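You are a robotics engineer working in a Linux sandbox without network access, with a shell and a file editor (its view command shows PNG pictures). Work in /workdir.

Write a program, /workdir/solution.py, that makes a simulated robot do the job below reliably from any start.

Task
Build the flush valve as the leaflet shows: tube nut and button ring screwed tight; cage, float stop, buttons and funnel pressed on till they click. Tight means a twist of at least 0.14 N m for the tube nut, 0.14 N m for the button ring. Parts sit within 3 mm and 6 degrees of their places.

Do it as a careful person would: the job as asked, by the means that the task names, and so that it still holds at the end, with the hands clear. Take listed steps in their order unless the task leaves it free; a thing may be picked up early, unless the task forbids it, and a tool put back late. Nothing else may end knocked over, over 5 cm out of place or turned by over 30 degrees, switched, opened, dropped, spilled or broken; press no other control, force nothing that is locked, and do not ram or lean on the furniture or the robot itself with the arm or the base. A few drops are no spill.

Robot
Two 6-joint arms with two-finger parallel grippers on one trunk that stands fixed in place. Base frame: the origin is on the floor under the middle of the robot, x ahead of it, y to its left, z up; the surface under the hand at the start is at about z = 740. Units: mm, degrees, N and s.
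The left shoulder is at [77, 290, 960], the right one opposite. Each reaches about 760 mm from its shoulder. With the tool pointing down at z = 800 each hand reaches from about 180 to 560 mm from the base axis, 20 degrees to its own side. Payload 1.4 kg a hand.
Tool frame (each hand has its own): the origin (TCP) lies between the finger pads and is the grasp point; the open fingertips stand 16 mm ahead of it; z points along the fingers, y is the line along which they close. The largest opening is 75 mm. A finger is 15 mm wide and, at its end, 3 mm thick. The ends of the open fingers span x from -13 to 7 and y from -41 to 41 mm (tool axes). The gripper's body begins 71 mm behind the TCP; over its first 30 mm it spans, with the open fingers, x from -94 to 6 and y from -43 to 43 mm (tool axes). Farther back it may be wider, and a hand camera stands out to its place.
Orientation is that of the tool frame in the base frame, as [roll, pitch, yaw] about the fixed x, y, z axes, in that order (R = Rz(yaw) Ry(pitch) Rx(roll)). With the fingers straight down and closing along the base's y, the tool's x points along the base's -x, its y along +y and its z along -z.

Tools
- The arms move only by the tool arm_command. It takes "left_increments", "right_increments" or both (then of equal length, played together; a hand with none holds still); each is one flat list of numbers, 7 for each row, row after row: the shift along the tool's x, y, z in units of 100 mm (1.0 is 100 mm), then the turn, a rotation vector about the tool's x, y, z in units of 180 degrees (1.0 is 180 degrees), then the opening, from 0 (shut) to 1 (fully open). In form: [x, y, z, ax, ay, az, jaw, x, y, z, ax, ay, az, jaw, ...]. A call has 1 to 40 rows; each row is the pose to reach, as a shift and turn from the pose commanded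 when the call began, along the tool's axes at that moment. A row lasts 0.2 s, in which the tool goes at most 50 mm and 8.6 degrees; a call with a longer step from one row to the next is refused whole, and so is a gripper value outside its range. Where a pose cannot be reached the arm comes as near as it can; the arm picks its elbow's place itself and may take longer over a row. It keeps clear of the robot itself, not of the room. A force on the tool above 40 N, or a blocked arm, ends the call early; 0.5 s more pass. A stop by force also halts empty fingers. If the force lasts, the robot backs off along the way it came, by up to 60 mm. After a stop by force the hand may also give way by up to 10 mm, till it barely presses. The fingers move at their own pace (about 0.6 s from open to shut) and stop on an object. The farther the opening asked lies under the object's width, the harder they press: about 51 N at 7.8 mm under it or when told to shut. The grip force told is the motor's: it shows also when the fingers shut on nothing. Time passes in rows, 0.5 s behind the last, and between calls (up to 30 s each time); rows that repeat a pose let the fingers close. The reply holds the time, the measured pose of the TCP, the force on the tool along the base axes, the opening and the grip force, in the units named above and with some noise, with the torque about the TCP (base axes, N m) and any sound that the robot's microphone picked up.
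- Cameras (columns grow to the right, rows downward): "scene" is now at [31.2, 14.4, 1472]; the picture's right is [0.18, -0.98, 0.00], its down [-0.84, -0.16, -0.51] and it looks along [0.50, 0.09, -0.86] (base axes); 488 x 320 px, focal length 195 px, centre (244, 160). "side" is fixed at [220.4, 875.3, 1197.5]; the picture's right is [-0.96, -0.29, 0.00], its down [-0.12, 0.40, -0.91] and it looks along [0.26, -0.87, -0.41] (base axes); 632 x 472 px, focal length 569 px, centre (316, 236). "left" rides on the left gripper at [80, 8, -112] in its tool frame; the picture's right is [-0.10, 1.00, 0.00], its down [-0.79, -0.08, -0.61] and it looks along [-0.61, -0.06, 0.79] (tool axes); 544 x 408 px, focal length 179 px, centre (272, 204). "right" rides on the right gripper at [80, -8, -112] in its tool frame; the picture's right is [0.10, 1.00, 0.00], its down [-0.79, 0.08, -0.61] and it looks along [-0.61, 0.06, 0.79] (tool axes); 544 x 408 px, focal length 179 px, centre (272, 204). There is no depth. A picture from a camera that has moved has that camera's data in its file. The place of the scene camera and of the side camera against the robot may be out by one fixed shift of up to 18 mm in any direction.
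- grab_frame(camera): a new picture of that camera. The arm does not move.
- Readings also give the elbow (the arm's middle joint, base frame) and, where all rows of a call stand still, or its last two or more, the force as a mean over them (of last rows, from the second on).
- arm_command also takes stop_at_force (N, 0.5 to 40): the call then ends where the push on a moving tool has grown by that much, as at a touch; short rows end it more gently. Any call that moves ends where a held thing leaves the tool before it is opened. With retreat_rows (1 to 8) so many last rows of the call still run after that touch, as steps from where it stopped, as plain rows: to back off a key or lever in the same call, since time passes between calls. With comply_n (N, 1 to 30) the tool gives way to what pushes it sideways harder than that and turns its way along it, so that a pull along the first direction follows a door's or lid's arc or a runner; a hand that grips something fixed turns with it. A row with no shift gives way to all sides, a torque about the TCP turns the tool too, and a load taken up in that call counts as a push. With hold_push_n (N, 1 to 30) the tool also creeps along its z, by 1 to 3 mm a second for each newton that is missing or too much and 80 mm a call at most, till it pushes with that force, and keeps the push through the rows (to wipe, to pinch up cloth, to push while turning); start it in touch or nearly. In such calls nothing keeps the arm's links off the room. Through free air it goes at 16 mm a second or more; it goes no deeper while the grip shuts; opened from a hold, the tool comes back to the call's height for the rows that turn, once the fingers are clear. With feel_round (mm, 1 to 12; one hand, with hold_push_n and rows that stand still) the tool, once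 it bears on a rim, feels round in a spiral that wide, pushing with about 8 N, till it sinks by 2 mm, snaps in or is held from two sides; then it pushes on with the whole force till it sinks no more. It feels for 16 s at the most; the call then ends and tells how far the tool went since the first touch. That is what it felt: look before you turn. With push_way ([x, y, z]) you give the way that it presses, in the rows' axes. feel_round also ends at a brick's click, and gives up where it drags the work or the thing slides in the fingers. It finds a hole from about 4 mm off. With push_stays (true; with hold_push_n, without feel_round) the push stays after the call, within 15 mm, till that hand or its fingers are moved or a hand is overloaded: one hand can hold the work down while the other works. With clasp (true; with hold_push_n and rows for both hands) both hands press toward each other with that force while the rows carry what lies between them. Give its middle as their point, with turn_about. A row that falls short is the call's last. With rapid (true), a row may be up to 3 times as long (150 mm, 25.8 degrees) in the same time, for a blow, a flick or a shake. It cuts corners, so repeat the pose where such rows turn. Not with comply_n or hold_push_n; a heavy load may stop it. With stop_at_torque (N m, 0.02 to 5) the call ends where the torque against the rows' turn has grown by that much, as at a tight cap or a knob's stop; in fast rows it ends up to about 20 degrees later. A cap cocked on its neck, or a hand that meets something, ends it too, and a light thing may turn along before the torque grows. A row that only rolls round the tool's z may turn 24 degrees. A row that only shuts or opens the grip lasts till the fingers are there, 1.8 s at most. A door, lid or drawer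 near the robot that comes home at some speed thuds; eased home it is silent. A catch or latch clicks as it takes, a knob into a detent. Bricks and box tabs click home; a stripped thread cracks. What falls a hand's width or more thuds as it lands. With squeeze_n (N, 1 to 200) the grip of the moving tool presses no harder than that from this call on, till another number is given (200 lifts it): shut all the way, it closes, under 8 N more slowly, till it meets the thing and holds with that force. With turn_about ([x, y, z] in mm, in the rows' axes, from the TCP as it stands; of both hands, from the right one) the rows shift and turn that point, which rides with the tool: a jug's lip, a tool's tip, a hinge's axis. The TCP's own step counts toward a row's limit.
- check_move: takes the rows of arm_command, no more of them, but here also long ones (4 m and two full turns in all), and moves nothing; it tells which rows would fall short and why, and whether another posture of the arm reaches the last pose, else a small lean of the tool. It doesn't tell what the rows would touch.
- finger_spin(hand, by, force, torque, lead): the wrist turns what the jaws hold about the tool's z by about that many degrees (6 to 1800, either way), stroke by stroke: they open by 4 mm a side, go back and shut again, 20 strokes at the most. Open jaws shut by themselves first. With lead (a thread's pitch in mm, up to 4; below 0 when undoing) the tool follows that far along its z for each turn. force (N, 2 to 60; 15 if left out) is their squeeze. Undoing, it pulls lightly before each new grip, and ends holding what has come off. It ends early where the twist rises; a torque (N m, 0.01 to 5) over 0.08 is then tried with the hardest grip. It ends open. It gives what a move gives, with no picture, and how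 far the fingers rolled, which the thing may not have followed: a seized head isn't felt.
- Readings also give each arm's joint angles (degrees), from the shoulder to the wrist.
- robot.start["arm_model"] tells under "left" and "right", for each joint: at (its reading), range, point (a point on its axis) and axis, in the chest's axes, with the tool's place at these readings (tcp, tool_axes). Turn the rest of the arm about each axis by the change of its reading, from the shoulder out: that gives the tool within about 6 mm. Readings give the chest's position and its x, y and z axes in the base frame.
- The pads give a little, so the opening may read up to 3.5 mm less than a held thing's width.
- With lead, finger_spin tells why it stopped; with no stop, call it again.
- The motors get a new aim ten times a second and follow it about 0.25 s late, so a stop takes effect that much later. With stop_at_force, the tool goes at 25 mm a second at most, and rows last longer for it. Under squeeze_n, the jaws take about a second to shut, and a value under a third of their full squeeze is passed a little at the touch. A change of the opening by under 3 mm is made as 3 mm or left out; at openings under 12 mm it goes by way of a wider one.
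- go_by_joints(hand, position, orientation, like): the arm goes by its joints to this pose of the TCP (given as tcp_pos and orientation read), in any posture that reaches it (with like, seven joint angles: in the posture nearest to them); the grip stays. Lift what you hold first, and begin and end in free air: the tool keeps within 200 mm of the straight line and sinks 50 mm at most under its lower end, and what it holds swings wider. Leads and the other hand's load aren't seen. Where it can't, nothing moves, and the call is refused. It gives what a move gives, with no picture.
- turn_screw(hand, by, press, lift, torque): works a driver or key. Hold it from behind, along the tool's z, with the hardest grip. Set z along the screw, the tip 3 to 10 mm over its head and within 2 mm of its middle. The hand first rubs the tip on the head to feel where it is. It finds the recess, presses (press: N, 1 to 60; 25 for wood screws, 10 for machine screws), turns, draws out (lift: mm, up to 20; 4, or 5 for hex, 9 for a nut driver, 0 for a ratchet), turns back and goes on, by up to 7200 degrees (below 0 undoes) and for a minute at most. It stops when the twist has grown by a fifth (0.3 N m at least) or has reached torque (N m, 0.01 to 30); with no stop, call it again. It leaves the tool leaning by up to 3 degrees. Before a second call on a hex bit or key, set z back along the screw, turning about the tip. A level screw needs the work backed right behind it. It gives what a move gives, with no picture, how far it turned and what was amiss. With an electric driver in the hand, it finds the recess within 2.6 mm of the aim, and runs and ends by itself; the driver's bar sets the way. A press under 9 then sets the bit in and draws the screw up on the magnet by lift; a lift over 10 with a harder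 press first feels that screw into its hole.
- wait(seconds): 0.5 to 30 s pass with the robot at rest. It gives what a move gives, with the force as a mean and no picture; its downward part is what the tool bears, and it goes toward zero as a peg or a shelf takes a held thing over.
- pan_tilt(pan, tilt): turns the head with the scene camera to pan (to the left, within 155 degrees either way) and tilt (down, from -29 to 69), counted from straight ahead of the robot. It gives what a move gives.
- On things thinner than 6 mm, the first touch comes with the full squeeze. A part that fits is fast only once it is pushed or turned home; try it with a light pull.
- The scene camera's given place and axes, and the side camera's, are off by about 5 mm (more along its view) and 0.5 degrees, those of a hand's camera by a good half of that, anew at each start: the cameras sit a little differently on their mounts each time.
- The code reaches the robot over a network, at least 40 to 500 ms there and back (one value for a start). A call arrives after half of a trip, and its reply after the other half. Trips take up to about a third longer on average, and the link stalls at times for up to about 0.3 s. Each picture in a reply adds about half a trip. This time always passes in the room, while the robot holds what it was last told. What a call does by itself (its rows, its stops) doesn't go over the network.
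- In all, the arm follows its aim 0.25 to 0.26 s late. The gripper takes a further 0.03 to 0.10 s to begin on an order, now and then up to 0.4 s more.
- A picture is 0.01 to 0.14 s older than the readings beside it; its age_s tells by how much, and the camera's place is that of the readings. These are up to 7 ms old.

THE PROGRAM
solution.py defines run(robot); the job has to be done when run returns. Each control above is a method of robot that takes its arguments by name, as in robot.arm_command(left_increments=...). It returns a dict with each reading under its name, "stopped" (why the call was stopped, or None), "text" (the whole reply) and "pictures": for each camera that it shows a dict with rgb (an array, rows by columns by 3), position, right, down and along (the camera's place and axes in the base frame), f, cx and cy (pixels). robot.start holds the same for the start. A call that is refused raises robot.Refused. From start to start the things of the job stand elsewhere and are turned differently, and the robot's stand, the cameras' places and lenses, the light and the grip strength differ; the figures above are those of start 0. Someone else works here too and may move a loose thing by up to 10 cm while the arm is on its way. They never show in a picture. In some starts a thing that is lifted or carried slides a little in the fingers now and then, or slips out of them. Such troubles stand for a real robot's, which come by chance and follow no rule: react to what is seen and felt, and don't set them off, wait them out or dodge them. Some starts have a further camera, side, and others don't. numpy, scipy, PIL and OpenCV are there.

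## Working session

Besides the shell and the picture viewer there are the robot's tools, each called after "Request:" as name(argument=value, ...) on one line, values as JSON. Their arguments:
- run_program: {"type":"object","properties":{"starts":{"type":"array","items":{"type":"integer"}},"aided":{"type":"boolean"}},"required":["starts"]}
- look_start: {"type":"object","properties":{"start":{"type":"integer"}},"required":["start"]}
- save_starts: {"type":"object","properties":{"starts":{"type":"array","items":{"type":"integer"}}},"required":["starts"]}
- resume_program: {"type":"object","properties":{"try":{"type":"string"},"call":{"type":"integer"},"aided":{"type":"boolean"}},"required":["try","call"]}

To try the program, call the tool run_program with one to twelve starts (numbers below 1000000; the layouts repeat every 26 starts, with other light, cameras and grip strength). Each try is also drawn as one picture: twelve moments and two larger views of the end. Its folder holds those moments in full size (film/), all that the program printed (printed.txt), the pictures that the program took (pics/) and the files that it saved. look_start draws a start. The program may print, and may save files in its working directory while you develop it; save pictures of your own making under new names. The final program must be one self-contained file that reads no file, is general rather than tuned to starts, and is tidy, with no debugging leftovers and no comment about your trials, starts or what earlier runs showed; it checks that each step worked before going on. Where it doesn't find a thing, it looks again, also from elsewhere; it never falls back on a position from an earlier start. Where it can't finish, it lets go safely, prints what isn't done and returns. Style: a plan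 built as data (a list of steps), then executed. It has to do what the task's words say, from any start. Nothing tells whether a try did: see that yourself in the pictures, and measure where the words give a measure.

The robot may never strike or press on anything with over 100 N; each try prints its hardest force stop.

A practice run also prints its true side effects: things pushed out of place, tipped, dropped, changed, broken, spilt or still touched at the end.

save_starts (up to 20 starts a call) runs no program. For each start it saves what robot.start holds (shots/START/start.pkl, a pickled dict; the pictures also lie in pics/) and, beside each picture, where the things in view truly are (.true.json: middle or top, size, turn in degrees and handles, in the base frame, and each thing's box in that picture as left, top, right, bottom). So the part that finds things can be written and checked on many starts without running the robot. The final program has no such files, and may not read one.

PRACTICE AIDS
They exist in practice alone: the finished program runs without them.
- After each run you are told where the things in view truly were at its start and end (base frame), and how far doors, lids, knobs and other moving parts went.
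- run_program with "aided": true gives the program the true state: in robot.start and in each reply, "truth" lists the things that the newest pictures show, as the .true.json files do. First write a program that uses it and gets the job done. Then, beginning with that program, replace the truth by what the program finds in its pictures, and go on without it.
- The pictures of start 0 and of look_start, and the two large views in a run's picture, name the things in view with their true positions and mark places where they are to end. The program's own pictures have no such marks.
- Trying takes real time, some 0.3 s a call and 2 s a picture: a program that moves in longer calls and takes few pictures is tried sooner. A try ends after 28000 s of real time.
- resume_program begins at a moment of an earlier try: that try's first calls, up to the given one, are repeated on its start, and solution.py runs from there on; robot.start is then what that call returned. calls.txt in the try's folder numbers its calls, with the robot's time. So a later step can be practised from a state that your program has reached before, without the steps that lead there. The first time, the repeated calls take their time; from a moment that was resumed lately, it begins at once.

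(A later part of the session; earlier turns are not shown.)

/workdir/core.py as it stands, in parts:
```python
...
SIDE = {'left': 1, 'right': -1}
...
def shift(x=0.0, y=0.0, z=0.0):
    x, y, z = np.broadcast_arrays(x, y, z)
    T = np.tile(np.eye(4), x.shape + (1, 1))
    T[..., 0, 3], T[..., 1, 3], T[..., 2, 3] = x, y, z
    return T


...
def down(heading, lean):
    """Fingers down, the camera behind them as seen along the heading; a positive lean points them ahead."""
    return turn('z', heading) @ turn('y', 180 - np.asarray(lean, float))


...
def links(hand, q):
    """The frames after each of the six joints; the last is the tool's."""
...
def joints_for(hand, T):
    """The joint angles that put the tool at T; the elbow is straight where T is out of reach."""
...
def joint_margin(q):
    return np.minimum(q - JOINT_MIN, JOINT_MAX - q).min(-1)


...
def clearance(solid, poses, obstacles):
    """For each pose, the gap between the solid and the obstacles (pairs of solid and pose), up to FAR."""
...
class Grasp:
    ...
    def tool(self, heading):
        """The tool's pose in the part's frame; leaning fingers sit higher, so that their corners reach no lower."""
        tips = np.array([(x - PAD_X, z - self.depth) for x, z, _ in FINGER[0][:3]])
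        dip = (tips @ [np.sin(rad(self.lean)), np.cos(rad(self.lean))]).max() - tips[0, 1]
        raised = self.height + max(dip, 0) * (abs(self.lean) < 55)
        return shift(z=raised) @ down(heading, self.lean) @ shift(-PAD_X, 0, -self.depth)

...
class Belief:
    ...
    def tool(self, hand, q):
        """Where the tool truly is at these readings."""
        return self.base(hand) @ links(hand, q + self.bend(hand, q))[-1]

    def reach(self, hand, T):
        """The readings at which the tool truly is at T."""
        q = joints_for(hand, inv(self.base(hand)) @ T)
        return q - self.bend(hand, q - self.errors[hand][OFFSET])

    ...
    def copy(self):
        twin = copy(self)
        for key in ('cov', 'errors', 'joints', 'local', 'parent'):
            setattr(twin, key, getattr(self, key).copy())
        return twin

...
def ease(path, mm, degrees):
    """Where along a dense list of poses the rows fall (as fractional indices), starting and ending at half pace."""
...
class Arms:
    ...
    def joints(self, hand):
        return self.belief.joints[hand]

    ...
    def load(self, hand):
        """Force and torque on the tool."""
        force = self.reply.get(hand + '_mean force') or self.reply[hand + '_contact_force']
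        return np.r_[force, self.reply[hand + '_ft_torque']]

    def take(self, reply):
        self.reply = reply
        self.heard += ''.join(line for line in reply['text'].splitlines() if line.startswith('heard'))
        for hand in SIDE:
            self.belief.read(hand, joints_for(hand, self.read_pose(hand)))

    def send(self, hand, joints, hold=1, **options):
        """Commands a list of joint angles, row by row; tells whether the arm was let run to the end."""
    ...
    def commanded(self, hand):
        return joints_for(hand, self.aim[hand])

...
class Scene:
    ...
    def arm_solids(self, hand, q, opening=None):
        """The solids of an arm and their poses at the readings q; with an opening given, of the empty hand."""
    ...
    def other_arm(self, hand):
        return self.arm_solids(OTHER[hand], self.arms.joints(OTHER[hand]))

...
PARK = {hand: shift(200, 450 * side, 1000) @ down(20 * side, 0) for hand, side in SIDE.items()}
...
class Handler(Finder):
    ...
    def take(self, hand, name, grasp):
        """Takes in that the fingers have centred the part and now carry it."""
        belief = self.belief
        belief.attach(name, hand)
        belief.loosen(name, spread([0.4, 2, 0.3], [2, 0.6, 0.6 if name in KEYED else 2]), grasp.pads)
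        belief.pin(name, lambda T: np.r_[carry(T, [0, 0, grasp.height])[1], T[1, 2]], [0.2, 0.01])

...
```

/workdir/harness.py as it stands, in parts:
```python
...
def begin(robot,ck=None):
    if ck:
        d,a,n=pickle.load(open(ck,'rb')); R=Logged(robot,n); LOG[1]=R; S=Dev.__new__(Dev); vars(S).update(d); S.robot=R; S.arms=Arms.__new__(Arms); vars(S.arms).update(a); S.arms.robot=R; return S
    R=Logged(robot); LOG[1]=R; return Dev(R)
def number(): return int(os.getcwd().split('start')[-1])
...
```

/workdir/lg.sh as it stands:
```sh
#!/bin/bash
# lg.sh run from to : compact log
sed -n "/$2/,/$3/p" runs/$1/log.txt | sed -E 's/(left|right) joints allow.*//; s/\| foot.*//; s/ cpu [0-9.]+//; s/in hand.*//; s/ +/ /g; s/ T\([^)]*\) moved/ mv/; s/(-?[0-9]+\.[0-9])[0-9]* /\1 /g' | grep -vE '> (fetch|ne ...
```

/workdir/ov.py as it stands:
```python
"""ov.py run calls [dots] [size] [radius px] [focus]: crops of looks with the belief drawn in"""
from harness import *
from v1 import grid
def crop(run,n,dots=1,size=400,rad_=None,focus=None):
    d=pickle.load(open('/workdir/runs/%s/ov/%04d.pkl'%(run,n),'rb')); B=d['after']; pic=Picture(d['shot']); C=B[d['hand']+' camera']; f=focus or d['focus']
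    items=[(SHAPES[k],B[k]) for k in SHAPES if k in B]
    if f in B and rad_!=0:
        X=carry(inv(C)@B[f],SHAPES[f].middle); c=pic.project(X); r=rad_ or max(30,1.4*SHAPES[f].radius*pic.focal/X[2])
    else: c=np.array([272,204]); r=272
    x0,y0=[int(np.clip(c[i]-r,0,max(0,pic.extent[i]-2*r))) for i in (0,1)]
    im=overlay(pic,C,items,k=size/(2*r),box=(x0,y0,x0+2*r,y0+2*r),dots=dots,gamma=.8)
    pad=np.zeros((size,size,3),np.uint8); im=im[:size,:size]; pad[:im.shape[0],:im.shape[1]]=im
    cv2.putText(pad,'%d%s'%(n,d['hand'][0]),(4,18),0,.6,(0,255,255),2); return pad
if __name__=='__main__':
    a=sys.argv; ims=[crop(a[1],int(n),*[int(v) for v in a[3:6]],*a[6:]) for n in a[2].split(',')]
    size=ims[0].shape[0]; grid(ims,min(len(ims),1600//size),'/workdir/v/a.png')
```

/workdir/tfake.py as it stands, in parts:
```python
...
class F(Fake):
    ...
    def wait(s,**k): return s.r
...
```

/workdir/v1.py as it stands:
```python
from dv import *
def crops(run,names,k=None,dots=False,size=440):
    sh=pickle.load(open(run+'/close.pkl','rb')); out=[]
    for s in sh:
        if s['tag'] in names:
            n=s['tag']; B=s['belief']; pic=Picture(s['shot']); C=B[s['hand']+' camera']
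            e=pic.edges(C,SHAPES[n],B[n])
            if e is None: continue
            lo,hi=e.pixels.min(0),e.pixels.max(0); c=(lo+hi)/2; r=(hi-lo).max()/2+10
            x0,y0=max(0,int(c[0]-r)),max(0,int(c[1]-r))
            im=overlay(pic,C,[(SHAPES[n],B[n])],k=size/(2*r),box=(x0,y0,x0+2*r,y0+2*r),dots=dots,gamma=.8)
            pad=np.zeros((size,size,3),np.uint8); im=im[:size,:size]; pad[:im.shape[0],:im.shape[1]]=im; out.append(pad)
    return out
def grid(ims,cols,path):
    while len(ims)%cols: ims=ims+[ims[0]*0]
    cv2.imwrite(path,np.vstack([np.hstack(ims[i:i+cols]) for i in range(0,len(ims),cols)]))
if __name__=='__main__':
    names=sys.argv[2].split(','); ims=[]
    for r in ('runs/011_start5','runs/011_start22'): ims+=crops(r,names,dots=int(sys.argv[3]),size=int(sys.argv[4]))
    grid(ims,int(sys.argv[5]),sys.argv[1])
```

```bash
cd /workdir; for s in 24 11; do echo "== $s"; awk '/> twist/{on=1; printf "\nTW "} /< twist/{on=0} on && /#[0-9]+ arm/{for(i=1;i<=NF;i++) if($i=="M") printf "%s ", $(i+3)} /nut T/&&!on{last=$0} /> close_on/&&last{n=split(last,a,"\\|"); printf " | %s %s", substr(last,index(last,"nut T")+5,32), a[2]; last=""}' runs/019_start$s/log.txt; done; echo; for s in 25 7; do echo == $s; tail -42 runs/019_start$s/log.txt | head -24 | cut -c1-200; done
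```

```text
== 24
 | (344,128,740;yaw -126 tilt 0) mo  foot T(323,-45,740;yaw -90 tilt 0) | (323,-108,770;yaw -150 tilt 1) m  foot T(323,-44,740;yaw -91 tilt 0)
TW -0.02 0.01 0.05 -0.01 0.04 -0.01 0.08 0.03 0.04 0.02 0.06 0.05 0.03 0.06 -0.01 0.02  | (321,-108,770;yaw -154 tilt 1) m  foot T(325,-44,740;yaw -94 tilt 0)
TW 0.00 0.04 -0.05 0.09 0.05 0.00 0.04 0.05 0.06 0.08 0.05 0.09 0.06 0.04 0.05 0.03  | (318,-109,770;yaw -156 tilt 1) m  foot T(325,-45,740;yaw -96 tilt 0)
TW 0.02 0.03 0.02 0.04 0.05 0.08 0.06 0.03 0.00 -0.02 0.08 0.04 0.04 0.05 0.05 0.01  | (315,-110,769;yaw -159 tilt 1) m  foot T(325,-46,740;yaw -99 tilt 0)
TW 0.01 0.09 0.03 0.02 -0.01 0.03 0.03 0.02 0.10 0.03 0.00 0.03 0.04 0.03 0.05 0.04  | (312,-110,768;yaw -162 tilt 1) m  foot T(326,-47,740;yaw -103 tilt 0)
TW -0.01 0.05 0.09 0.00 0.05 0.05 0.05 0.02 0.04 0.05 -0.02 0.06 0.05 0.01  | (309,-112,768;yaw -164 tilt 1) m  foot T(325,-50,740;yaw -105 tilt 0)
TW -0.01 0.03 0.03 0.04 0.08 0.03 0.06 0.02 0.03 0.05 0.07 0.07 0.04 0.02  | (303,-113,768;yaw -170 tilt 1) m  foot T(326,-53,740;yaw -111 tilt 0)
TW 0.02 0.08 0.01 0.06 -0.02 0.04 0.01 0.05 0.03 0.06 -0.03 0.04 0.06 -0.10  | (301,-114,768;yaw -172 tilt 1) m  foot T(326,-54,740;yaw -112 tilt 0)
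TW -0.02 0.12 0.08 0.02 0.03 0.02 0.03 0.04 0.06 0.05 0.05 0.03 0.05 0.00  | (299,-116,767;yaw -174 tilt 1) m  foot T(325,-57,740;yaw -114 tilt 0)
TW -0.01 0.09 -0.01 0.06 0.05 0.06 0.03 0.06 0.01 0.03 0.03 0.05 0.01  | (297,-116,767;yaw -175 tilt 1) m  foot T(324,-59,740;yaw -115 tilt 0)
TW 0.00 0.05 0.05 0.04 0.02 -0.01 0.06 0.04 0.04 0.02 0.03 0.06 0.01  | (295,-117,767;yaw -177 tilt 1) m  foot T(324,-60,740;yaw -118 tilt 0)
TW -0.07 0.08 0.15 0.18 0.19 0.25 0.24 0.26 0.22 0.17 0.17 0.15 0.05  | (295,-110,767;yaw -179 tilt 1) m  foot T(326,-54,740;yaw -119 tilt 0)
TW -0.03 0.11 0.18 0.21 0.19 0.16 0.19 0.19 0.21 0.18 0.11 0.10 -0.01  | (292,-116,767;yaw -178 tilt 1) m  foot T(323,-60,740;yaw -119 tilt 0)== 11
 | (532,-139,740;yaw 163 tilt 0) mo  foot T(326,45,740;yaw 91 tilt 0) | (425,2,740;yaw 125 tilt 0) moved  foot T(325,45,740;yaw 91 tilt 0) | (326,108,770;yaw 136 tilt 0) mov  foot T(326,43,740;yaw 90 tilt 0)
TW 0.03 0.00 0.05 0.01 0.06 0.05 0.05 0.07 0.07 0.08 0.08 0.07 0.07 0.01  | (323,110,770;yaw 135 tilt 1) mov  foot T(322,46,740;yaw 89 tilt 0)
TW 0.09 -0.01 0.02 0.02 0.06 0.05 0.09 0.04 0.06 0.05 0.03 0.08 0.03 -0.02  | (321,110,770;yaw 135 tilt 1) mov  foot T(320,46,740;yaw 90 tilt 0)
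TW -0.04 0.01 0.03 0.04 0.07 0.12 0.07 0.08 0.06 0.04 0.11 0.09 0.05 0.02  | (319,112,770;yaw 135 tilt 0) mov  foot T(318,48,740;yaw 90 tilt 0)
TW 0.04 0.03 0.11 0.01 0.04 0.05 0.09 0.10 0.07 0.11 0.07 0.08 0.10 0.08  | (317,113,770;yaw 135 tilt 0) mov  foot T(316,49,740;yaw 89 tilt 0)
TW 0.01 -0.01 0.03 0.03 0.05 0.06 0.08 0.08 0.11 0.11 0.08 0.08 0.07 0.09 0.02 0.05  | (315,115,770;yaw 134 tilt 0) mov  foot T(313,51,740;yaw 88 tilt 0)
TW 0.10 0.00 0.02 0.04 0.09 0.05 0.05 0.07 0.12 0.05 0.02 0.11 0.07 0.06 0.01 0.08  | (312,117,769;yaw 134 tilt 0) mov  foot T(310,53,740;yaw 88 tilt 0)
TW -0.01 0.04 0.03 0.05 0.07 0.08 0.06 0.03 0.06 0.06 0.09 0.07 0.07 0.01 0.07 0.05  | (308,118,769;yaw 134 tilt 1) mov  foot T(306,54,740;yaw 88 tilt 1)
TW 0.06 0.02 0.02 0.00 0.05 0.08 0.06 0.06 0.07 0.08 0.04 0.04 0.06 0.07 0.10 0.01  | (305,121,769;yaw 133 tilt 1) mov  foot T(303,56,740;yaw 88 tilt 0)
TW -0.02 0.03 0.03 0.02 0.06 0.07 0.00 0.09 0.07 0.04 0.06 0.07 0.08 0.08 0.06 0.02  | (302,125,769;yaw 131 tilt 1) mov  foot T(296,61,740;yaw 85 tilt 0)
TW -0.06 -0.06 0.01 0.03 0.06 0.06 0.12 0.13 0.25 0.23 0.17 0.16 0.17 0.10 0.10 -0.03  | (294,132,768;yaw 137 tilt 0) mov  foot T(295,68,740;yaw 92 tilt 0)
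TW -0.17 0.10 0.10 0.14 0.11 0.16 0.15 0.10 0.07 0.09 0.08 0.10 0.07 0.08 0.06 0.00 
== 25
 148.6     #82 arm r rows 2  591.9 -11.0 795.8 F 2 1 0 M 0.01 0.01 0.03 jaw 22.2 0  
 148.6   look r #84 foot:0 tube:56 siat:86 laon:50 smon:35 fuel:55 cpu 0.2
 148.6        foot T(600,-17,740;yaw 89 tilt 0) moved [-0.  -0.1  0. ]  | foot T(600,-17,740;yaw 89 tilt 0)
 151.5     #85 arm r rows 2  591.9 -12.8 796.6 F 8 8 -1 M -0.02 0.09 -0.02 jaw 22.2 0  
 151.5   look r #87 foot:0 tube:59 siat:85 laon:54 smon:34 fuel:55 cpu 0.3
 151.5        foot T(600,-17,740;yaw 89 tilt 0) moved [ 0.  -0.1  0. ]  | foot T(600,-17,740;yaw 89 tilt 0)
 151.5 == checkpoint fail call 87
 151.5 Traceback (most recent call last):
  File "solution.py", line 10, in run
    S.move('foot',[S.site]); S.save('foot')
    ~~~~~~^^^^^^^^^^^^^^^^^
  File "/workdir/harness.py", line 39, in g
    t=time.process_time(); P('>',n,*map(short,a)); r=f(self,*a,**k)
                                                     ~^^^^^^^^^^^^^
  File "/workdir/core.py", line 1701, in move
    self.put_down(*self.fetch(name, lambda: [(T, self.merits(name, T)) for T in poses]))
                   ~~~~~~~~~~^^^^^^^^^^^^^^^^^^^^^^^^^^^^^^^^^^^^^^^^^^^^^^^^^^^^^^^^^^
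  File "/workdir/harness.py", line 39, in g
    t=time.process_time(); P('>',n,*map(short,a)); r=f(self,*a,**k)
                                                     ~^^^^^^^^^^^^^
  File "/workdir/core.py", line 1693, in fetch
    self.pick(hand, name, grasp, heading)
    ~~~~~~~~~^^^^^^^^^^^^^^^^^^^^^^^^^^^^
  File "/workdir/harness.py", line 39, in g
== 7
  93.1     #63 arm r rows 2  566.5 -75.1 870.2 F -0 -0 -2 M 0.00 0.02 0.01 jaw 38.0 0  
  93.1   look r #64 tube:84 pion:92 cage:82 flop:86 cpu 0.1
  93.1        tube T(564,-81,740;yaw -106 tilt 0) moved [-0.  0.  0.]  | foot T(281,26,740;yaw 90 tilt 0)
  94.4     #65 arm r rows 2  570.0 -75.3 876.4 F -10 -3 -2 M -0.01 -0.10 -0.10 jaw 38.0 0  
  94.4   look r #66 tube:84 pion:92 cage:81 flop:90 cpu 0.1
  94.4        tube T(564,-81,740;yaw -106 tilt 0) moved [0. 0. 0.]  | foot T(281,26,740;yaw 90 tilt 0)
  94.4 == checkpoint fail call 66
  94.4 Traceback (most recent call last):
  File "solution.py", line 12, in run
    S.focus=fit; S.mount(fit); S.save(fit.part)
                 ~~~~~~~^^^^^
  File "/workdir/harness.py", line 39, in g
    t=time.process_time(); P('>',n,*map(short,a)); r=f(self,*a,**k)
                                                     ~^^^^^^^^^^^^^
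  File "/workdir/core.py", line 1928, in mount
    hand, _ = self.fetch(fit.part, lambda: [(None, self.goal(fit))])
              ~~~~~~~~~~^^^^^^^^^^^^^^^^^^^^^^^^^^^^^^^^^^^^^^^^^^^^
  File "/workdir/harness.py", line 39, in g
    t=time.process_time(); P('>',n,*map(short,a)); r=f(self,*a,**k)
                                                     ~^^^^^^^^^^^^^
  File "/workdir/core.py", line 1693, in fetch
    self.pick(hand, name, grasp, heading)
    ~~~~~~~~~^^^^^^^^^^^^^^^^^^^^^^^^^^^^
  File "/workdir/harness.py", line 39, in g
```

```bash
cd /workdir && ./lg.sh 019_start7 '> pick right tube' 'checkpoint fail' 170; ./lg.sh 019_start25 '> pick right foot' 'checkpoint fail' 170; ./lg.sh 019_start24 '> twist' 'checkpoint fail' 150 | tail -62
```

```text
 81.6 > pick right tube G(h108 l25) 30.00
 81.6 > seize right tube G(h108 l25) 30.0 35
 87.3 #56 arm r rows 17 559.0 -73.9 914.1 F -4 -0 -0 M 0.0 -0.0 0.0 jaw 38.0 0 
 87.3 look r #57 tube:81 pion:91 cage:80 flop:84 :: tube mv [-0. 0.1 0. ] 
 89.0 #58 arm r rows 4 564.1 -74.3 902.0 F -3 -1 -1 M 0.0 0.0 0.0 jaw 38.0 0 
 90.5 #59 arm r rows 5 563.9 -73.7 867.9 F -2 -0 0 M -0.0 0.0 0.0 jaw 38.0 0 
 90.5 look r #60 tube:83 pion:91 cage:81 flop:91 :: tube mv [ 0. -0. 0.] 
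 91.9 #61 arm r rows 2 565.4 -75.2 869.0 F 3 1 1 M 0.0 0.0 0.0 jaw 38.0 0 
 91.9 look r #62 tube:85 pion:90 cage:83 flop:85 :: tube mv [ 0.1 -0. -0. ] 
 93.1 #63 arm r rows 2 566.5 -75.1 870.2 F -0 -0 -2 M 0.0 0.0 0.0 jaw 38.0 0 
 93.1 look r #64 tube:84 pion:92 cage:82 flop:86 :: tube mv [-0. 0. 0.] 
 94.4 #65 arm r rows 2 570.0 -75.3 876.4 F -10 -3 -2 M -0.0 -0.1 -0.1 jaw 38.0 0 
 94.4 look r #66 tube:84 pion:92 cage:81 flop:90 :: tube mv [0. 0. 0.] 
 94.4 == checkpoint fail call 66
 127.4 > pick right foot G(h50 l-30) 60.00
 127.4 > seize right foot G(h50 l-30) 60.0 35
 135.0 #69 arm r rows 23 590.2 -13.8 878.2 F -7 -7 -1 M -0.0 -0.1 0.0 jaw 22.2 0 
 136.4 #70 arm r rows 3 584.2 -16.3 851.8 F 8 6 0 M -0.0 0.1 -0.0 jaw 22.2 0 
 136.4 look r #74 foot:55 tube:34 seal:78 cage:0 siat:81 coer:58 laon:39 smon:21 fuel:36 :: foot mv [1.3 2.8 0. ] 
 141.2 #75 arm r rows 4 595.1 -6.4 863.3 F -17 -15 -1 M 0.1 -0.0 0.0 jaw 22.2 0 
 143.2 #76 arm r rows 6 591.5 -9.7 797.0 F 7 6 -1 M -0.0 0.0 0.0 jaw 22.2 0 
 143.2 look r #79 foot:0 tube:65 siat:80 laon:35 smon:23 fuel:53 :: foot mv [-0. -0.2 0.1] 
 146.5 #80 arm r rows 2 591.5 -8.8 798.2 F -4 -4 1 M 0.0 0.0 0.0 jaw 22.2 0 
 146.5 look r #81 foot:0 tube:51 siat:89 laon:53 smon:39 fuel:51 :: foot mv [-0. -0.2 0. ] 
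 148.6 #82 arm r rows 2 591.9 -11.0 795.8 F 2 1 0 M 0.0 0.0 0.0 jaw 22.2 0 
 148.6 look r #84 foot:0 tube:56 siat:86 laon:50 smon:35 fuel:55 :: foot mv [-0. -0.1 0. ] 
 151.5 #85 arm r rows 2 591.9 -12.8 796.6 F 8 8 -1 M -0.0 0.0 -0.0 jaw 22.2 0 
 151.5 look r #87 foot:0 tube:59 siat:85 laon:54 smon:34 fuel:55 :: foot mv [ 0. -0.1 0. ] 
 151.5 == checkpoint fail call 87
 731.2 #449 arm r rows 1 {'squeeze_n': 200} 295.1 -121.5 785.0 F -1 -1 0 M 0.0 0.0 0.0 jaw 50.6 0 
 732.7 #450 arm r rows 3 293.5 -121.6 796.0 F 0 -1 -2 M 0.0 -0.0 0.0 jaw 50.6 0 
 732.7 look r #452 foot:70 tube:74 nuut:0 coer:59 bung:76 fuel:87 :: nut mv [-1.5 -0.3 -0. ] seat off [-0.1 -0.1 3.82] tilt [ 0. -0.7] 
 738.0 #453 arm r rows 15 297.8 -115.5 798.6 F 2 1 -0 M 0.0 0.0 -0.0 jaw 53.7 0 
 738.0 look r #455 foot:63 tube:75 seal:94 riat:97 cage:48 coer:72 bung:87 laon:71 smon:80 fuel:92 :: nut mv [-0.3 -0.1 -0. ] seat off [-0.1 -0.1 3.82
 741.3 #456 arm r rows 3 297.4 -115.0 786.0 F -0 1 0 M 0.0 0.0 -0.0 jaw 53.7 0 
 741.3 look r #458 foot:58 tube:74 seal:94 riat:99 coer:72 bung:88 laon:70 smon:85 fuel:94 :: nut mv [-0. 0.1 -0. ] seat off [-0.1 -0.1 3.81] tilt [ 0
 744.3 #459 arm r rows 1 {'squeeze_n': 200} 297.4 -115.3 786.0 F 2 0 1 M -0.0 0.0 0.0 jaw 40.7 60 
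 744.3 > twist right nut [ 0. -3. -6. -9. -12. -15. -18. -21. -24. -27. -30. -33. -36. -39. -42. -45. -48. -51. -54. -57. -60. -63. -66. -69. -72. -75
 746.0 #460 arm r rows 4 299.7 -116.6 782.6 F -2 -0 14 M 0.3 -0.1 -0.0 jaw 40.7 60 
 747.9 #461 arm r rows 5 297.9 -118.6 782.7 F 5 3 13 M 0.2 -0.0 0.0 jaw 40.7 60 
 749.8 #462 arm r rows 5 295.9 -120.0 782.4 F 4 3 12 M 0.4 -0.1 0.1 jaw 40.7 60 
 751.8 #463 arm r rows 5 292.6 -121.8 782.0 F 3 3 13 M 0.3 -0.2 0.1 jaw 40.7 60 
 753.7 #464 arm r rows 5 288.9 -123.1 782.0 F 1 2 13 M 0.5 -0.2 0.1 jaw 40.7 60 
 755.6 #465 arm r rows 5 285.8 -123.8 781.8 F -1 2 14 M 0.5 -0.2 0.2 jaw 40.7 60 
 757.5 #466 arm r rows 5 284.5 -124.4 781.7 F 1 2 14 M 0.5 -0.3 0.2 jaw 40.7 60 
 759.3 #467 arm r rows 5 283.5 -124.4 781.7 F 1 2 16 M 0.2 -0.3 0.2 jaw 40.7 60 
 761.4 #468 arm r rows 5 283.3 -124.2 781.7 F 1 1 17 M 0.3 -0.2 0.2 jaw 40.7 61 
 763.2 #469 arm r rows 5 283.5 -123.3 781.7 F 1 0 17 M 0.1 -0.1 0.1 jaw 40.7 60 
 765.2 #470 arm r rows 5 284.1 -122.6 781.9 F 0 -1 18 M 0.0 0.0 0.1 jaw 40.7 60 
 766.7 #471 arm r rows 3 284.5 -122.5 782.0 F 0 -1 18 M 0.0 0.1 0.1 jaw 40.7 60 
 768.8 #472 arm r rows 6 288.4 -120.6 785.2 F -0 -0 -2 M 0.1 0.0 0.0 jaw 40.7 61 
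 768.8 < twist False
 770.3 #473 arm r rows 3 288.4 -120.8 785.4 F -1 1 -0 M 0.1 0.0 0.0 jaw 40.7 60 
 771.6 #474 arm r rows 1 {'squeeze_n': 200} 288.8 -120.7 785.6 F -1 1 -1 M 0.0 0.0 -0.0 jaw 50.6 0 
 773.1 #475 arm r rows 3 288.0 -120.3 796.3 F 3 -1 -5 M 0.0 -0.1 0.0 jaw 50.6 0 
 773.1 look r #477 foot:0 tube:29 nuut:0 coer:59 bung:67 fuel:90 :: nut mv [-0. 0. 0.] seat off [-0.1 -0.1 3.82] tilt [ 0. -0.7] 
 778.6 #478 arm r rows 15 298.4 -115.9 797.8 F -1 -0 1 M 0.0 -0.0 -0.0 jaw 53.7 0 
 778.6 look r #479 foot:0 tube:38 seal:95 riat:99 coer:81 bung:78 laon:76 smon:84 fuel:90 :: nut mv [ 0.3 7. -0. ] seat off [-0.1 -0.1 3.82] tilt [ 0.
 781.1 #480 arm r rows 3 296.9 -107.0 786.5 F 2 -0 -0 M 0.0 0.0 -0.0 jaw 53.7 0 
 781.1 look r #482 foot:0 tube:28 seal:93 riat:97 coer:76 bung:87 laon:69 smon:82 fuel:90 :: nut mv [-0. -0. -0.] seat off [-0.1 -0.1 3.82] tilt [ 0. 
 784.6 #483 arm r rows 1 {'squeeze_n': 200} 296.5 -106.8 786.3 F -1 -1 1 M -0.0 -0.0 -0.0 jaw 40.9 60 
 784.6 > twist right nut [ 0. -3. -6. -9. -12. -15. -18. -21. -24. -27. -30. -33. -36. -39. -42. -45. -48. -51. -54. -57. -60. -63. -66. -69. -72. -75
 786.5 #484 arm r rows 4 299.2 -109.1 783.0 F 6 4 12 M 0.3 -0.0 -0.0 jaw 40.9 60 
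 788.4 #485 arm r rows 5 296.0 -110.3 782.9 F 5 4 12 M 0.3 0.0 0.1 jaw 40.9 60 
 790.3 #486 arm r rows 5 292.1 -112.5 782.9 F 4 4 12 M 0.3 -0.2 0.1 jaw 40.9 60 
 792.2 #487 arm r rows 5 288.9 -114.1 782.8 F 3 3 12 M 0.3 -0.1 0.2 jaw 40.9 60 
 794.1 #488 arm r rows 5 286.2 -115.5 782.5 F 3 4 12 M 0.5 -0.3 0.1 jaw 40.9 60 
 796.0 #489 arm r rows 5 284.0 -116.8 782.5 F 2 3 13 M 0.4 -0.3 0.1 jaw 40.9 60 
 797.9 #490 arm r rows 5 282.3 -117.0 782.2 F 1 3 15 M 0.3 -0.4 0.1 jaw 40.9 60 
 799.8 #491 arm r rows 5 281.7 -116.5 781.9 F -0 2 16 M 0.3 -0.3 0.1 jaw 40.9 60 
 801.7 #492 arm r rows 5 282.5 -116.4 782.0 F 1 1 17 M 0.0 -0.3 0.2 jaw 40.9 60 
 803.6 #493 arm r rows 5 283.2 -115.9 782.1 F 1 -1 19 M 0.0 -0.0 0.1 jaw 40.9 60 
 805.5 #494 arm r rows 5 285.2 -115.5 782.3 F 0 -0 18 M 0.0 0.1 0.1 jaw 40.9 60 
 806.9 #495 arm r rows 3 285.4 -115.6 782.4 F 1 -1 19 M -0.0 0.2 0.1 jaw 40.9 60 
 809.0 #496 arm r rows 6 289.1 -113.2 785.8 F -0 -1 -3 M 0.1 0.0 -0.0 jaw 40.9 60 
 809.0 < twist False
 810.4 #497 arm r rows 3 289.5 -113.4 785.8 F 1 -0 -1 M 0.0 0.0 0.0 jaw 40.9 60 
 811.7 #498 arm r rows 1 {'squeeze_n': 200} 289.8 -113.5 786.1 F -1 0 -0 M 0.0 0.0 0.0 jaw 49.9 0 
 813.2 #499 arm r rows 3 290.1 -113.8 797.8 F 2 0 -2 M -0.0 0.0 0.0 jaw 49.9 0 
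 813.2 look r #501 foot:0 tube:85 nuut:0 coer:58 fuel:83 :: nut mv [-2.7 -6.1 0.1] seat off [-0.1 -0.1 3.82] tilt [ 0. -0.7] 
 818.7 #502 arm r rows 15 295.4 -116.1 798.7 F -2 -1 0 M 0.0 -0.0 -0.0 jaw 53.9 0 
 818.7 look r #503 foot:0 tube:0 nuut:0 seal:93 riat:97 coer:78 bung:83 laon:68 smon:83 fuel:92 :: nut mv [-0. -0. -0.] seat off [-0.1 -0.1 3.82] tilt
 821.2 #504 arm r rows 3 293.7 -114.5 797.0 F -2 -2 5 M 0.1 -0.1 -0.0 jaw 53.9 0 
 821.2 look r #506 foot:0 tube:0 seal:93 riat:98 coer:73 bung:88 laon:66 smon:79 fuel:92 :: nut mv [-0. -0. -0.] seat off [-0.1 -0.1 3.82] tilt [ 0. -
 824.3 #507 arm r rows 3 288.7 -114.1 796.7 F -1 -2 7 M 0.1 -0.1 -0.0 jaw 53.9 0 
 824.3 look r #508 foot:0 tube:0 seal:93 coer:76 bung:85 laon:65 smon:82 fuel:95 :: nut mv [ 0. 0. -0.] seat off [-0.1 -0.1 3.82] tilt [ 0. -0.7] 
 826.7 #509 arm r rows 3 284.2 -116.7 796.5 F 0 -1 7 M 0.1 -0.1 0.0 jaw 53.9 0 
 826.7 look r #510 foot:0 tube:0 seal:92 coer:74 bung:86 laon:75 smon:74 fuel:92 :: nut mv [-0. 0. -0.] seat off [-0.1 -0.1 3.82] tilt [ 0. -0.7] 
 829.2 #511 arm r rows 3 283.5 -117.8 797.1 F 1 0 3 M 0.1 0.0 -0.0 jaw 53.9 0 
 829.2 look r #512 foot:0 tube:0 seal:92 coer:73 bung:88 laon:58 smon:65 fuel:90 :: nut mv [-0. 0. -0.] seat off [-0.1 -0.1 3.82] tilt [ 0. -0.7] 
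 829.2 == checkpoint fail call 512
```

```bash
cd /workdir && cat > t15.py <<'EOF'
from harness import *
for run,ns_,name in (('019_start7',(57,60,62,64,66),'tube'),('019_start25',(74,79,81,84,87),'foot')):
    for n in ns_:
        d=pickle.load(open('runs/%s/ov/%04d.pkl'%(run,n),'rb')); B=d['after']; h=d['hand']
        g=Grasp(25,108,26,7) if name=='tube' else Grasp(-30,50,10,4)
        T=(shift(*B[name][:3,3])@g.tool(30) if name=='tube' else B[name]@g.tool(60))
        print(n,B.joints[h],'want',B.reach(h,T),'miss',(B[h]-T)[:3,3],(B.tool(h,B.reach(h,T))-T)[:3,3])
EOF
python3 t15.py; python3 ov.py 019_start25 74,79,87 1 520 0
```

```text
57 [23.57 48.65 52.54 50.03 85.62 -6.59] want [23.34 50.75 60.03 40.98 85.55 -7.12] miss [-2.9   1.56 50.06] [-0.07 -0.03 -0.04]
60 [23.39 51.35 58.01 42.47 85.44 -7.33] want [23.21 50.77 60.01 41.01 85.62 -7.12] miss [1.18 2.75 3.98] [-0.08 -0.03 -0.05]
62 [23.27 51.25 58.08 42.3  85.73 -7.15] want [23.13 50.71 60.08 40.95 85.67 -7.16] miss [1.99 2.09 4.41] [-0.08 -0.03 -0.04]
64 [23.23 50.94 58.4  41.76 85.73 -7.04] want [23.11 50.7  60.05 40.99 85.66 -7.12] miss [3.16 2.48 5.88] [-0.08 -0.03 -0.04]
66 [23.04 50.55 57.96 41.52 85.63 -7.26] want [23.09 50.7  60.04 41.   85.64 -7.15] miss [ 7.08  2.48 12.  ] [-0.07 -0.03 -0.04]
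74 [  38.98   72.05   32.22   62.67  115.35 -108.91] want [  39.06   74.87   35.88   52.18  115.81 -109.1 ] miss [-12.48  -9.24  36.84] [-0.03 -0.03 -0.09]
79 [  39.19   75.87   35.29   52.92  116.11 -108.98] want [  38.99   75.25   35.74   52.42  115.55 -109.1 ] miss [-1.7  -0.51 -3.11] [-0.03 -0.03 -0.06]
81 [  39.01   74.94   37.     51.93  115.36 -109.35] want [  38.92   75.4    35.55   52.56  115.6  -109.2 ] miss [-2.51 -0.18 -3.16] [-0.03 -0.03 -0.06]
84 [  38.92   75.13   37.1    51.95  115.37 -109.08] want [  38.87   75.47   35.46   52.65  115.66 -109.22] miss [-3.13 -1.28 -5.27] [-0.03 -0.03 -0.06]
87 [  38.85   75.67   36.22   53.06  115.63 -109.11] want [  38.8    75.55   35.38   52.6   115.63 -109.22] miss [-4.31 -3.2  -6.06] [-0.03 -0.03 -0.06]
```

View /workdir/v/a.png

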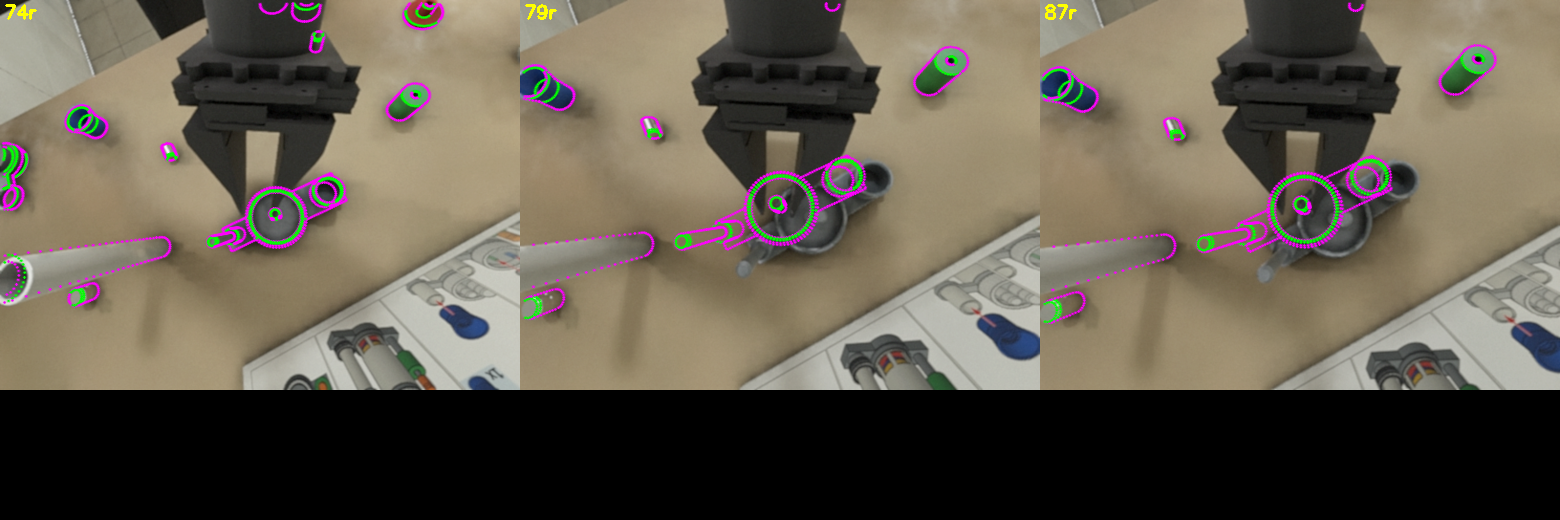

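```bash
cd /workdir && cat t11.py | head -8; cat > t16.py <<'EOF'
from harness import *
for run in ('019_start7','019_start25','019_start24','019_start11'):
    d,a,n=pickle.load(open('runs/%s/ck_fail.pkl'%run,'rb')); B=d['belief']
    for h in SIDE: print(run,h,'q',B.joints[h],'trail',joints_for(h,a['aim'][h])-B.joints[h],'lag',a['lag'][h].ravel(),a['loaded'][h])
    print(a['reply']['text'][-900:] if '11' in run or '7' in run[-1] else '')
EOF
python3 t16.py; tail -40 runs/019_start11/log.txt | head -12 | cut -c1-250
```

```text
from harness import *
import harness
class R: start=None
def load(path):
    d,a,n=pickle.load(open(path,'rb')); S=Dev.__new__(Dev); vars(S).update(d); S.robot=None; S.arms=Arms.__new__(Arms); vars(S.arms).update(a); harness.LOG[0]=open('/dev/null','w'); return S
019_start7 left q [ 52.32  24.61 109.89  43.01  77.34 -79.68] trail [-0.37 -0.68 -0.36  1.26  0.22 -0.73] lag [-0.16 -0.07 -0.35  0.08 -0.02 -0.58 -0.13  0.27 -0.45  0.44  0.26 -0.14] False
019_start7 right q [23.04 50.55 57.96 41.52 85.63 -7.26] trail [-0.19 -1.65  2.32 -1.95 -0.09  0.27] lag [-0.16 -0.19  0.15 -0.46 -0.26 -0.13  0.08  0.07  0.08  0.25  0.13  0.09] False
time_s: 94.4
left_tcp_pos: [278.2, 26.9, 825.2]
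left_orientation: [179.8, 12.9, 47.7]
left_contact_force: [-0.2, 0.0, -0.6]
left_ft_torque: [-0.06, 0.0, 0.0]
left_opening: 18.1
left_gripper_force: 0.0
left_joint angles: [52.3, 24.6, 0.0, 109.9, 43.1, 77.3, -79.8]
left_elbow: [138.9, 197.2, 1200.2]
right_tcp_pos: [570.0, -75.3, 876.4]
right_orientation: [179.8, 30.2, -148.6]
right_contact_force: [-9.9, -3.2, -2.2]
right_ft_torque: [-0.01, -0.1, -0.1]
right_opening: 38.0
right_gripper_force: 0.1
right_joint angles: [23.0, 50.6, 0.0, 58.1, 41.4, 85.6, -7.2]
right_elbow: [265.9, -212.1, 1127.9]
right joints allow a turn about the tool's z of: [130.0, -110.0]
chest position: [-0.0, -0.1, 960.0]
chest axes: [[1.0, 0.0, 0.0], [0.0, 1.0, 0.0], [0.0, 0.0, 1.0]]
head pan, tilt: [-0.1, 58.1]
019_start25 left q [-42.69  -6.7  105.01  80.04  90.07 -22.48] trail [-0.21 -0.06  0.19 -0.1  -0.03 -0.14] lag [-0.17 -0.23 -0.08 -0.18 -0.12 -0.16  0.14  0.35  0.13  0.07  0.2   0.07] False
019_start25 right q [  38.85   75.67   36.22   53.06  115.63 -109.11] trail [-0.24  0.46 -0.98  0.36  0.36 -0.41] lag [-0.26 -0.36 -0.22 -0.17 -0.12 -0.22  0.08  0.45  0.04  0.19  0.11  0.02] False

019_start24 left q [ 44.55  29.69 110.78  39.39  25.49 -89.03] trail [ 0.14 -0.17  0.25 -0.53  0.13  0.29] lag [-0.18 -0.33 -0.1  -0.27 -0.18 -0.08  0.2   0.23  0.03  0.3   0.23  0.07] False
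019_start24 right q [26.79 57.34 81.17 77.54 74.57 24.02] trail [ 0.17  0.28  0.53 -4.11  2.36  0.51] lag [-0.24 -0.25 -0.19 -0.2  -0.26 -0.28  0.07  0.4   0.06  0.38  0.21  0.12] False

019_start11 left q [34.07 42.94 73.92 85.51 88.21  0.71] trail [0. 0. 0. 0. 0. 0.] lag [-0.05 -0.44 -0.12 -0.32 -0.14 -0.15  0.23  0.25  0.3   0.23  0.1   0.39] False
019_start11 right q [ 42.97  31.75 108.08  44.29  22.19 -97.27] trail [-0.09 -0.07  0.19  0.1   0.17  0.18] lag [-0.34 -0.46 -0.13 -0.01 -0.24 -0.15  0.1   0.23  0.19  0.34  0.4   0.16] False
: [316.4, 119.7, 890.7]
left_orientation: [-178.5, -22.4, 146.7]
left_contact_force: [0.3, -0.9, -0.8]
left_ft_torque: [-0.02, 0.0, 0.03]
left_opening: 53.8
left_gripper_force: 0.0
left_joint angles: [34.1, 42.9, 0.0, 74.0, 85.5, 88.2, 0.7]
left_elbow: [225.2, 188.0, 1152.8]
left hand out of reach, approached as far as the arm can: row 2 (row 2: the arm would meet the other arm; short by 8.0 mm and 2.0 degrees)
right_tcp_pos: [226.5, 43.0, 858.8]
right_orientation: [-173.1, 67.7, -37.9]
right_contact_force: [-0.1, 0.1, 0.4]
right_ft_torque: [0.0, 0.02, 0.01]
right_opening: 49.8
right_gripper_force: 0.0
right_joint angles: [43.0, 31.7, 0.0, 108.2, 44.0, 22.2, -97.1]
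right_elbow: [176.0, -192.0, 1184.9]
left joints allow a turn about the tool's z of: [0.0, -110.0]
chest position: [-0.1, -0.0, 960.0]
chest axes: [[1.0, 0.0, 0.0], [0.0, 1.0, 0.0], [0.0, 0.0, 1.0]]
head pan, tilt: [0.0, 58.0]
 657.3        nut T(293,139,769;yaw 138 tilt 0) moved [-0.7  6.7  0.1] seat off [ 0.22 -0.06  3.95] tilt [-0.3 -0.2] | foot T(295,74,740;yaw 92 tilt 0)
 657.3 > stroke nut
 657.3 < stroke (left,G(h9.5 l-35),[ 90.  87.  84.  81.  78.  75.  72.  69.  66.  63.  60.  57.  54.  51.  48.  45.  42.  39.  36.  33.  30.  27.  24.  21.  18.  15.  ) cpu 0.4
 657.3 > seize left nut G(h9.5 l-35) 90.00 200
 657.3 > travel left T(293,145,814;yaw -90 tilt 145)
 659.8     #528 arm l rows 4  294.0 129.0 869.3 F 0 -0 -2 M -0.09 -0.08 -0.01 jaw 53.8 0  
 661.3     #529 arm l rows 27  316.4 119.7 890.7 F 0 -1 -1 M -0.02 0.00 0.03 jaw 53.8 0  left hand out of reach, approached as far as the arm can: row 2 (row 2: the arm would meet the other arm; short by 8.0 mm and 2.0 degrees)
 661.3 == checkpoint fail call 529
 661.3 Traceback (most recent call last):
  File "solution.py", line 12, in run
    S.focus=fit; S.mount(fit); S.save(fit.part)
                 ~~~~~~~^^^^^
```

```bash
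cd /workdir && cat > solution.py <<'EOF'
import sys; sys.path.insert(0,'/workdir')
from harness import *
def run(robot):
    S=begin(robot); A=S.arms; B=S.belief; rng=np.random.default_rng(number()); D=[]
    def rec(h,tag): D.append((h,tag,A.commanded(h),A.joints(h).copy(),A.load(h)))
    def go(h,q,tag,mm=42):
        a=A.commanded(h); A.send(h,[a+(q-a)*t/40 for t in ease(links(h,np.linspace(a,q,41))[-1],mm,7.5)],1); rec(h,tag)
    for h in SIDE: rec(h,'start')
    for h in SIDE: go(h,joints_for(h,PARK[h]),'park')
    for h in SIDE:
        s=SIDE[h]; n=0
        while n<7:
            T=shift(rng.uniform(280,600),s*rng.uniform(0,400),rng.uniform(900,940))@down(s*rng.uniform(-60,40),rng.uniform(-20,40)); q=joints_for(h,T)
            if joint_margin(q)<8: continue
            n+=1; go(h,q,'sweep')
            A.take(robot.wait(seconds=.5)); rec(h,'wait')
            for k in range(5):
                T=shift(*rng.normal(0,[2,2,2] if k else [3,3,10]))@T; go(h,joints_for(h,T),'step',12)
        go(h,joints_for(h,PARK[h]),'park')
    pickle.dump(D,open('trail.pkl','wb'))
EOF
cat > t17.py <<'EOF'
from t11 import *
S=load('runs/019_start11/ck_fail.pkl'); q=S.arms.joints('left')
import core; core.FAR=80.
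for n,(s,T) in zip('tips body cam upper fore wrist'.split(),S.arm_solids('left',q[None])): print(n,[round(float(clearance(s,T,[o])[0])) for o in S.other_arm('left')])
EOF
python3 t17.py
```

```text
tips [56, 45, 80, 80, 80, 80]
body [42, 24, 71, 80, 48, 51]
cam [80, 52, 80, 80, 80, 80]
upper [80, 80, 80, 80, 80, 80]
fore [80, 68, 80, 80, 57, 52]
wrist [80, 65, 80, 80, 40, 66]
```

Request:
run_program(starts=[7,25,3], aided=true)

```text
start 7: the program ran to its end; ended at 133 s after 102 calls; force stops 0; side effects: none; picture: runs/020_start7/film.png
truly, at the start (base frame, mm): valve foot middle [547.0, 212.0, 790.0], turned -87.0 degrees; valve seal middle [368.0, 428.0, 747.0], turned 46.0 degrees; valve piston middle [472.0, -50.0, 774.0], turned 109.0 degrees; ring float middle [266.0, 348.0, 755.0], turned -66.0 degrees; overflow tube middle [564.0, -81.0, 807.0], turned -106.0 degrees; side float middle [386.0, -30.0, 754.0], turned -110.0 degrees; valve cover middle [403.0, -309.0, 755.0], turned 43.0 degrees; tube nut middle [318.0, 103.0, 747.0], turned 63.0 degrees; valve cage middle [422.0, 246.0, 768.0], turned 56.0 degrees; float stop middle [470.0, 107.0, 748.0], turned -67.0 degrees; button ring middle [285.0, -293.0, 747.0], turned 39.0 degrees; large flush button middle [364.0, 30.0, 749.0], turned 32.0 degrees; small flush button middle [299.0, -80.0, 747.0], turned 171.0 degrees; overflow funnel middle [391.0, -128.0, 753.0], turned -86.0 degrees
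truly, at the end (base frame, mm): valve foot middle [547.0, 212.0, 790.0], turned -87.0 degrees; valve seal middle [368.0, 428.0, 747.0], turned 46.0 degrees; valve piston middle [472.0, -50.0, 774.0], turned 109.0 degrees; ring float middle [266.0, 348.0, 755.0], turned -66.0 degrees; overflow tube middle [564.0, -81.0, 807.0], turned -106.0 degrees; side float middle [386.0, -30.0, 754.0], turned -110.0 degrees; valve cover middle [403.0, -309.0, 755.0], turned 43.0 degrees; tube nut middle [318.0, 103.0, 747.0], turned 63.0 degrees; valve cage middle [422.0, 246.0, 768.0], turned 56.0 degrees; float stop middle [470.0, 107.0, 748.0], turned -67.0 degrees; button ring middle [285.0, -293.0, 747.0], turned 39.0 degrees; large flush button middle [364.0, 30.0, 749.0], turned 32.0 degrees; small flush button middle [299.0, -80.0, 747.0], turned 171.0 degrees; overflow funnel middle [391.0, -128.0, 753.0], turned -86.0 degrees

start 25: the program ran to its end; ended at 160 s after 102 calls; force stops 0; side effects: none; picture: runs/020_start25/film.png
truly, at the start (base frame, mm): valve foot middle [599.0, -11.0, 790.0], turned 89.0 degrees; valve seal middle [434.0, 299.0, 747.0], turned -153.0 degrees; valve piston middle [389.0, 517.0, 774.0], turned -38.0 degrees; ring float middle [329.0, 19.0, 755.0], turned -179.0 degrees; overflow tube middle [568.0, -173.0, 807.0], turned -72.0 degrees; side float middle [545.0, 192.0, 754.0], turned -127.0 degrees; valve cover middle [436.0, 16.0, 755.0], turned 61.0 degrees; tube nut middle [333.0, 169.0, 747.0], turned 129.0 degrees; valve cage middle [559.0, 405.0, 768.0], turned -171.0 degrees; float stop middle [402.0, 149.0, 748.0], turned -5.0 degrees; button ring middle [303.0, -115.0, 747.0], turned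 37.0 degrees; large flush button middle [580.0, -283.0, 749.0], turned -111.0 degrees; small flush button middle [452.0, -111.0, 747.0], turned -177.0 degrees; overflow funnel middle [351.0, -208.0, 753.0], turned -77.0 degrees
truly, at the end (base frame, mm): valve foot middle [599.0, -11.0, 790.0], turned 89.0 degrees; valve seal middle [434.0, 299.0, 747.0], turned -153.0 degrees; valve piston middle [389.0, 517.0, 774.0], turned -38.0 degrees; ring float middle [329.0, 19.0, 755.0], turned -179.0 degrees; overflow tube middle [568.0, -173.0, 807.0], turned -72.0 degrees; side float middle [545.0, 192.0, 754.0], turned -127.0 degrees; valve cover middle [436.0, 16.0, 755.0], turned 61.0 degrees; tube nut middle [333.0, 169.0, 747.0], turned 129.0 degrees; valve cage middle [559.0, 405.0, 768.0], turned -171.0 degrees; float stop middle [402.0, 149.0, 748.0], turned -5.0 degrees; button ring middle [303.0, -115.0, 747.0], turned 37.0 degrees; large flush button middle [580.0, -283.0, 749.0], turned -111.0 degrees; small flush button middle [452.0, -111.0, 747.0], turned -177.0 degrees; overflow funnel middle [351.0, -208.0, 753.0], turned -77.0 degrees

start 3: the program ran to its end; ended at 136 s after 102 calls; force stops 0; side effects: none; picture: runs/020_start3/film.png
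truly, at the start (base frame, mm): valve foot middle [502.0, -67.0, 790.0], turned 93.0 degrees; valve seal middle [384.0, -82.0, 747.0], turned 175.0 degrees; valve piston middle [369.0, 361.0, 774.0], turned -18.0 degrees; ring float middle [424.0, 111.0, 755.0], turned 176.0 degrees; overflow tube middle [648.0, -126.0, 807.0], turned -84.0 degrees; side float middle [403.0, 50.0, 754.0], turned -101.0 degrees; valve cover middle [484.0, -453.0, 755.0], turned 52.0 degrees; tube nut middle [633.0, 3.0, 747.0], turned -98.0 degrees; valve cage middle [549.0, 126.0, 768.0], turned -170.0 degrees; float stop middle [721.0, 278.0, 748.0], turned -64.0 degrees; button ring middle [394.0, -179.0, 747.0], turned 67.0 degrees; large flush button middle [675.0, -274.0, 749.0], turned -42.0 degrees; small flush button middle [404.0, 5.0, 747.0], turned 26.0 degrees; overflow funnel middle [503.0, -242.0, 753.0], turned -29.0 degrees
truly, at the end (base frame, mm): valve foot middle [502.0, -67.0, 790.0], turned 93.0 degrees; valve seal middle [384.0, -82.0, 747.0], turned 175.0 degrees; valve piston middle [369.0, 361.0, 774.0], turned -18.0 degrees; ring float middle [424.0, 111.0, 755.0], turned 176.0 degrees; overflow tube middle [648.0, -126.0, 807.0], turned -84.0 degrees; side float middle [403.0, 50.0, 754.0], turned -101.0 degrees; valve cover middle [484.0, -453.0, 755.0], turned 52.0 degrees; tube nut middle [633.0, 3.0, 747.0], turned -98.0 degrees; valve cage middle [549.0, 126.0, 768.0], turned -170.0 degrees; float stop middle [721.0, 278.0, 748.0], turned -64.0 degrees; button ring middle [394.0, -179.0, 747.0], turned 67.0 degrees; large flush button middle [675.0, -274.0, 749.0], turned -42.0 degrees; small flush button middle [404.0, 5.0, 747.0], turned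 26.0 degrees; overflow funnel middle [503.0, -242.0, 753.0], turned -29.0 degrees
```

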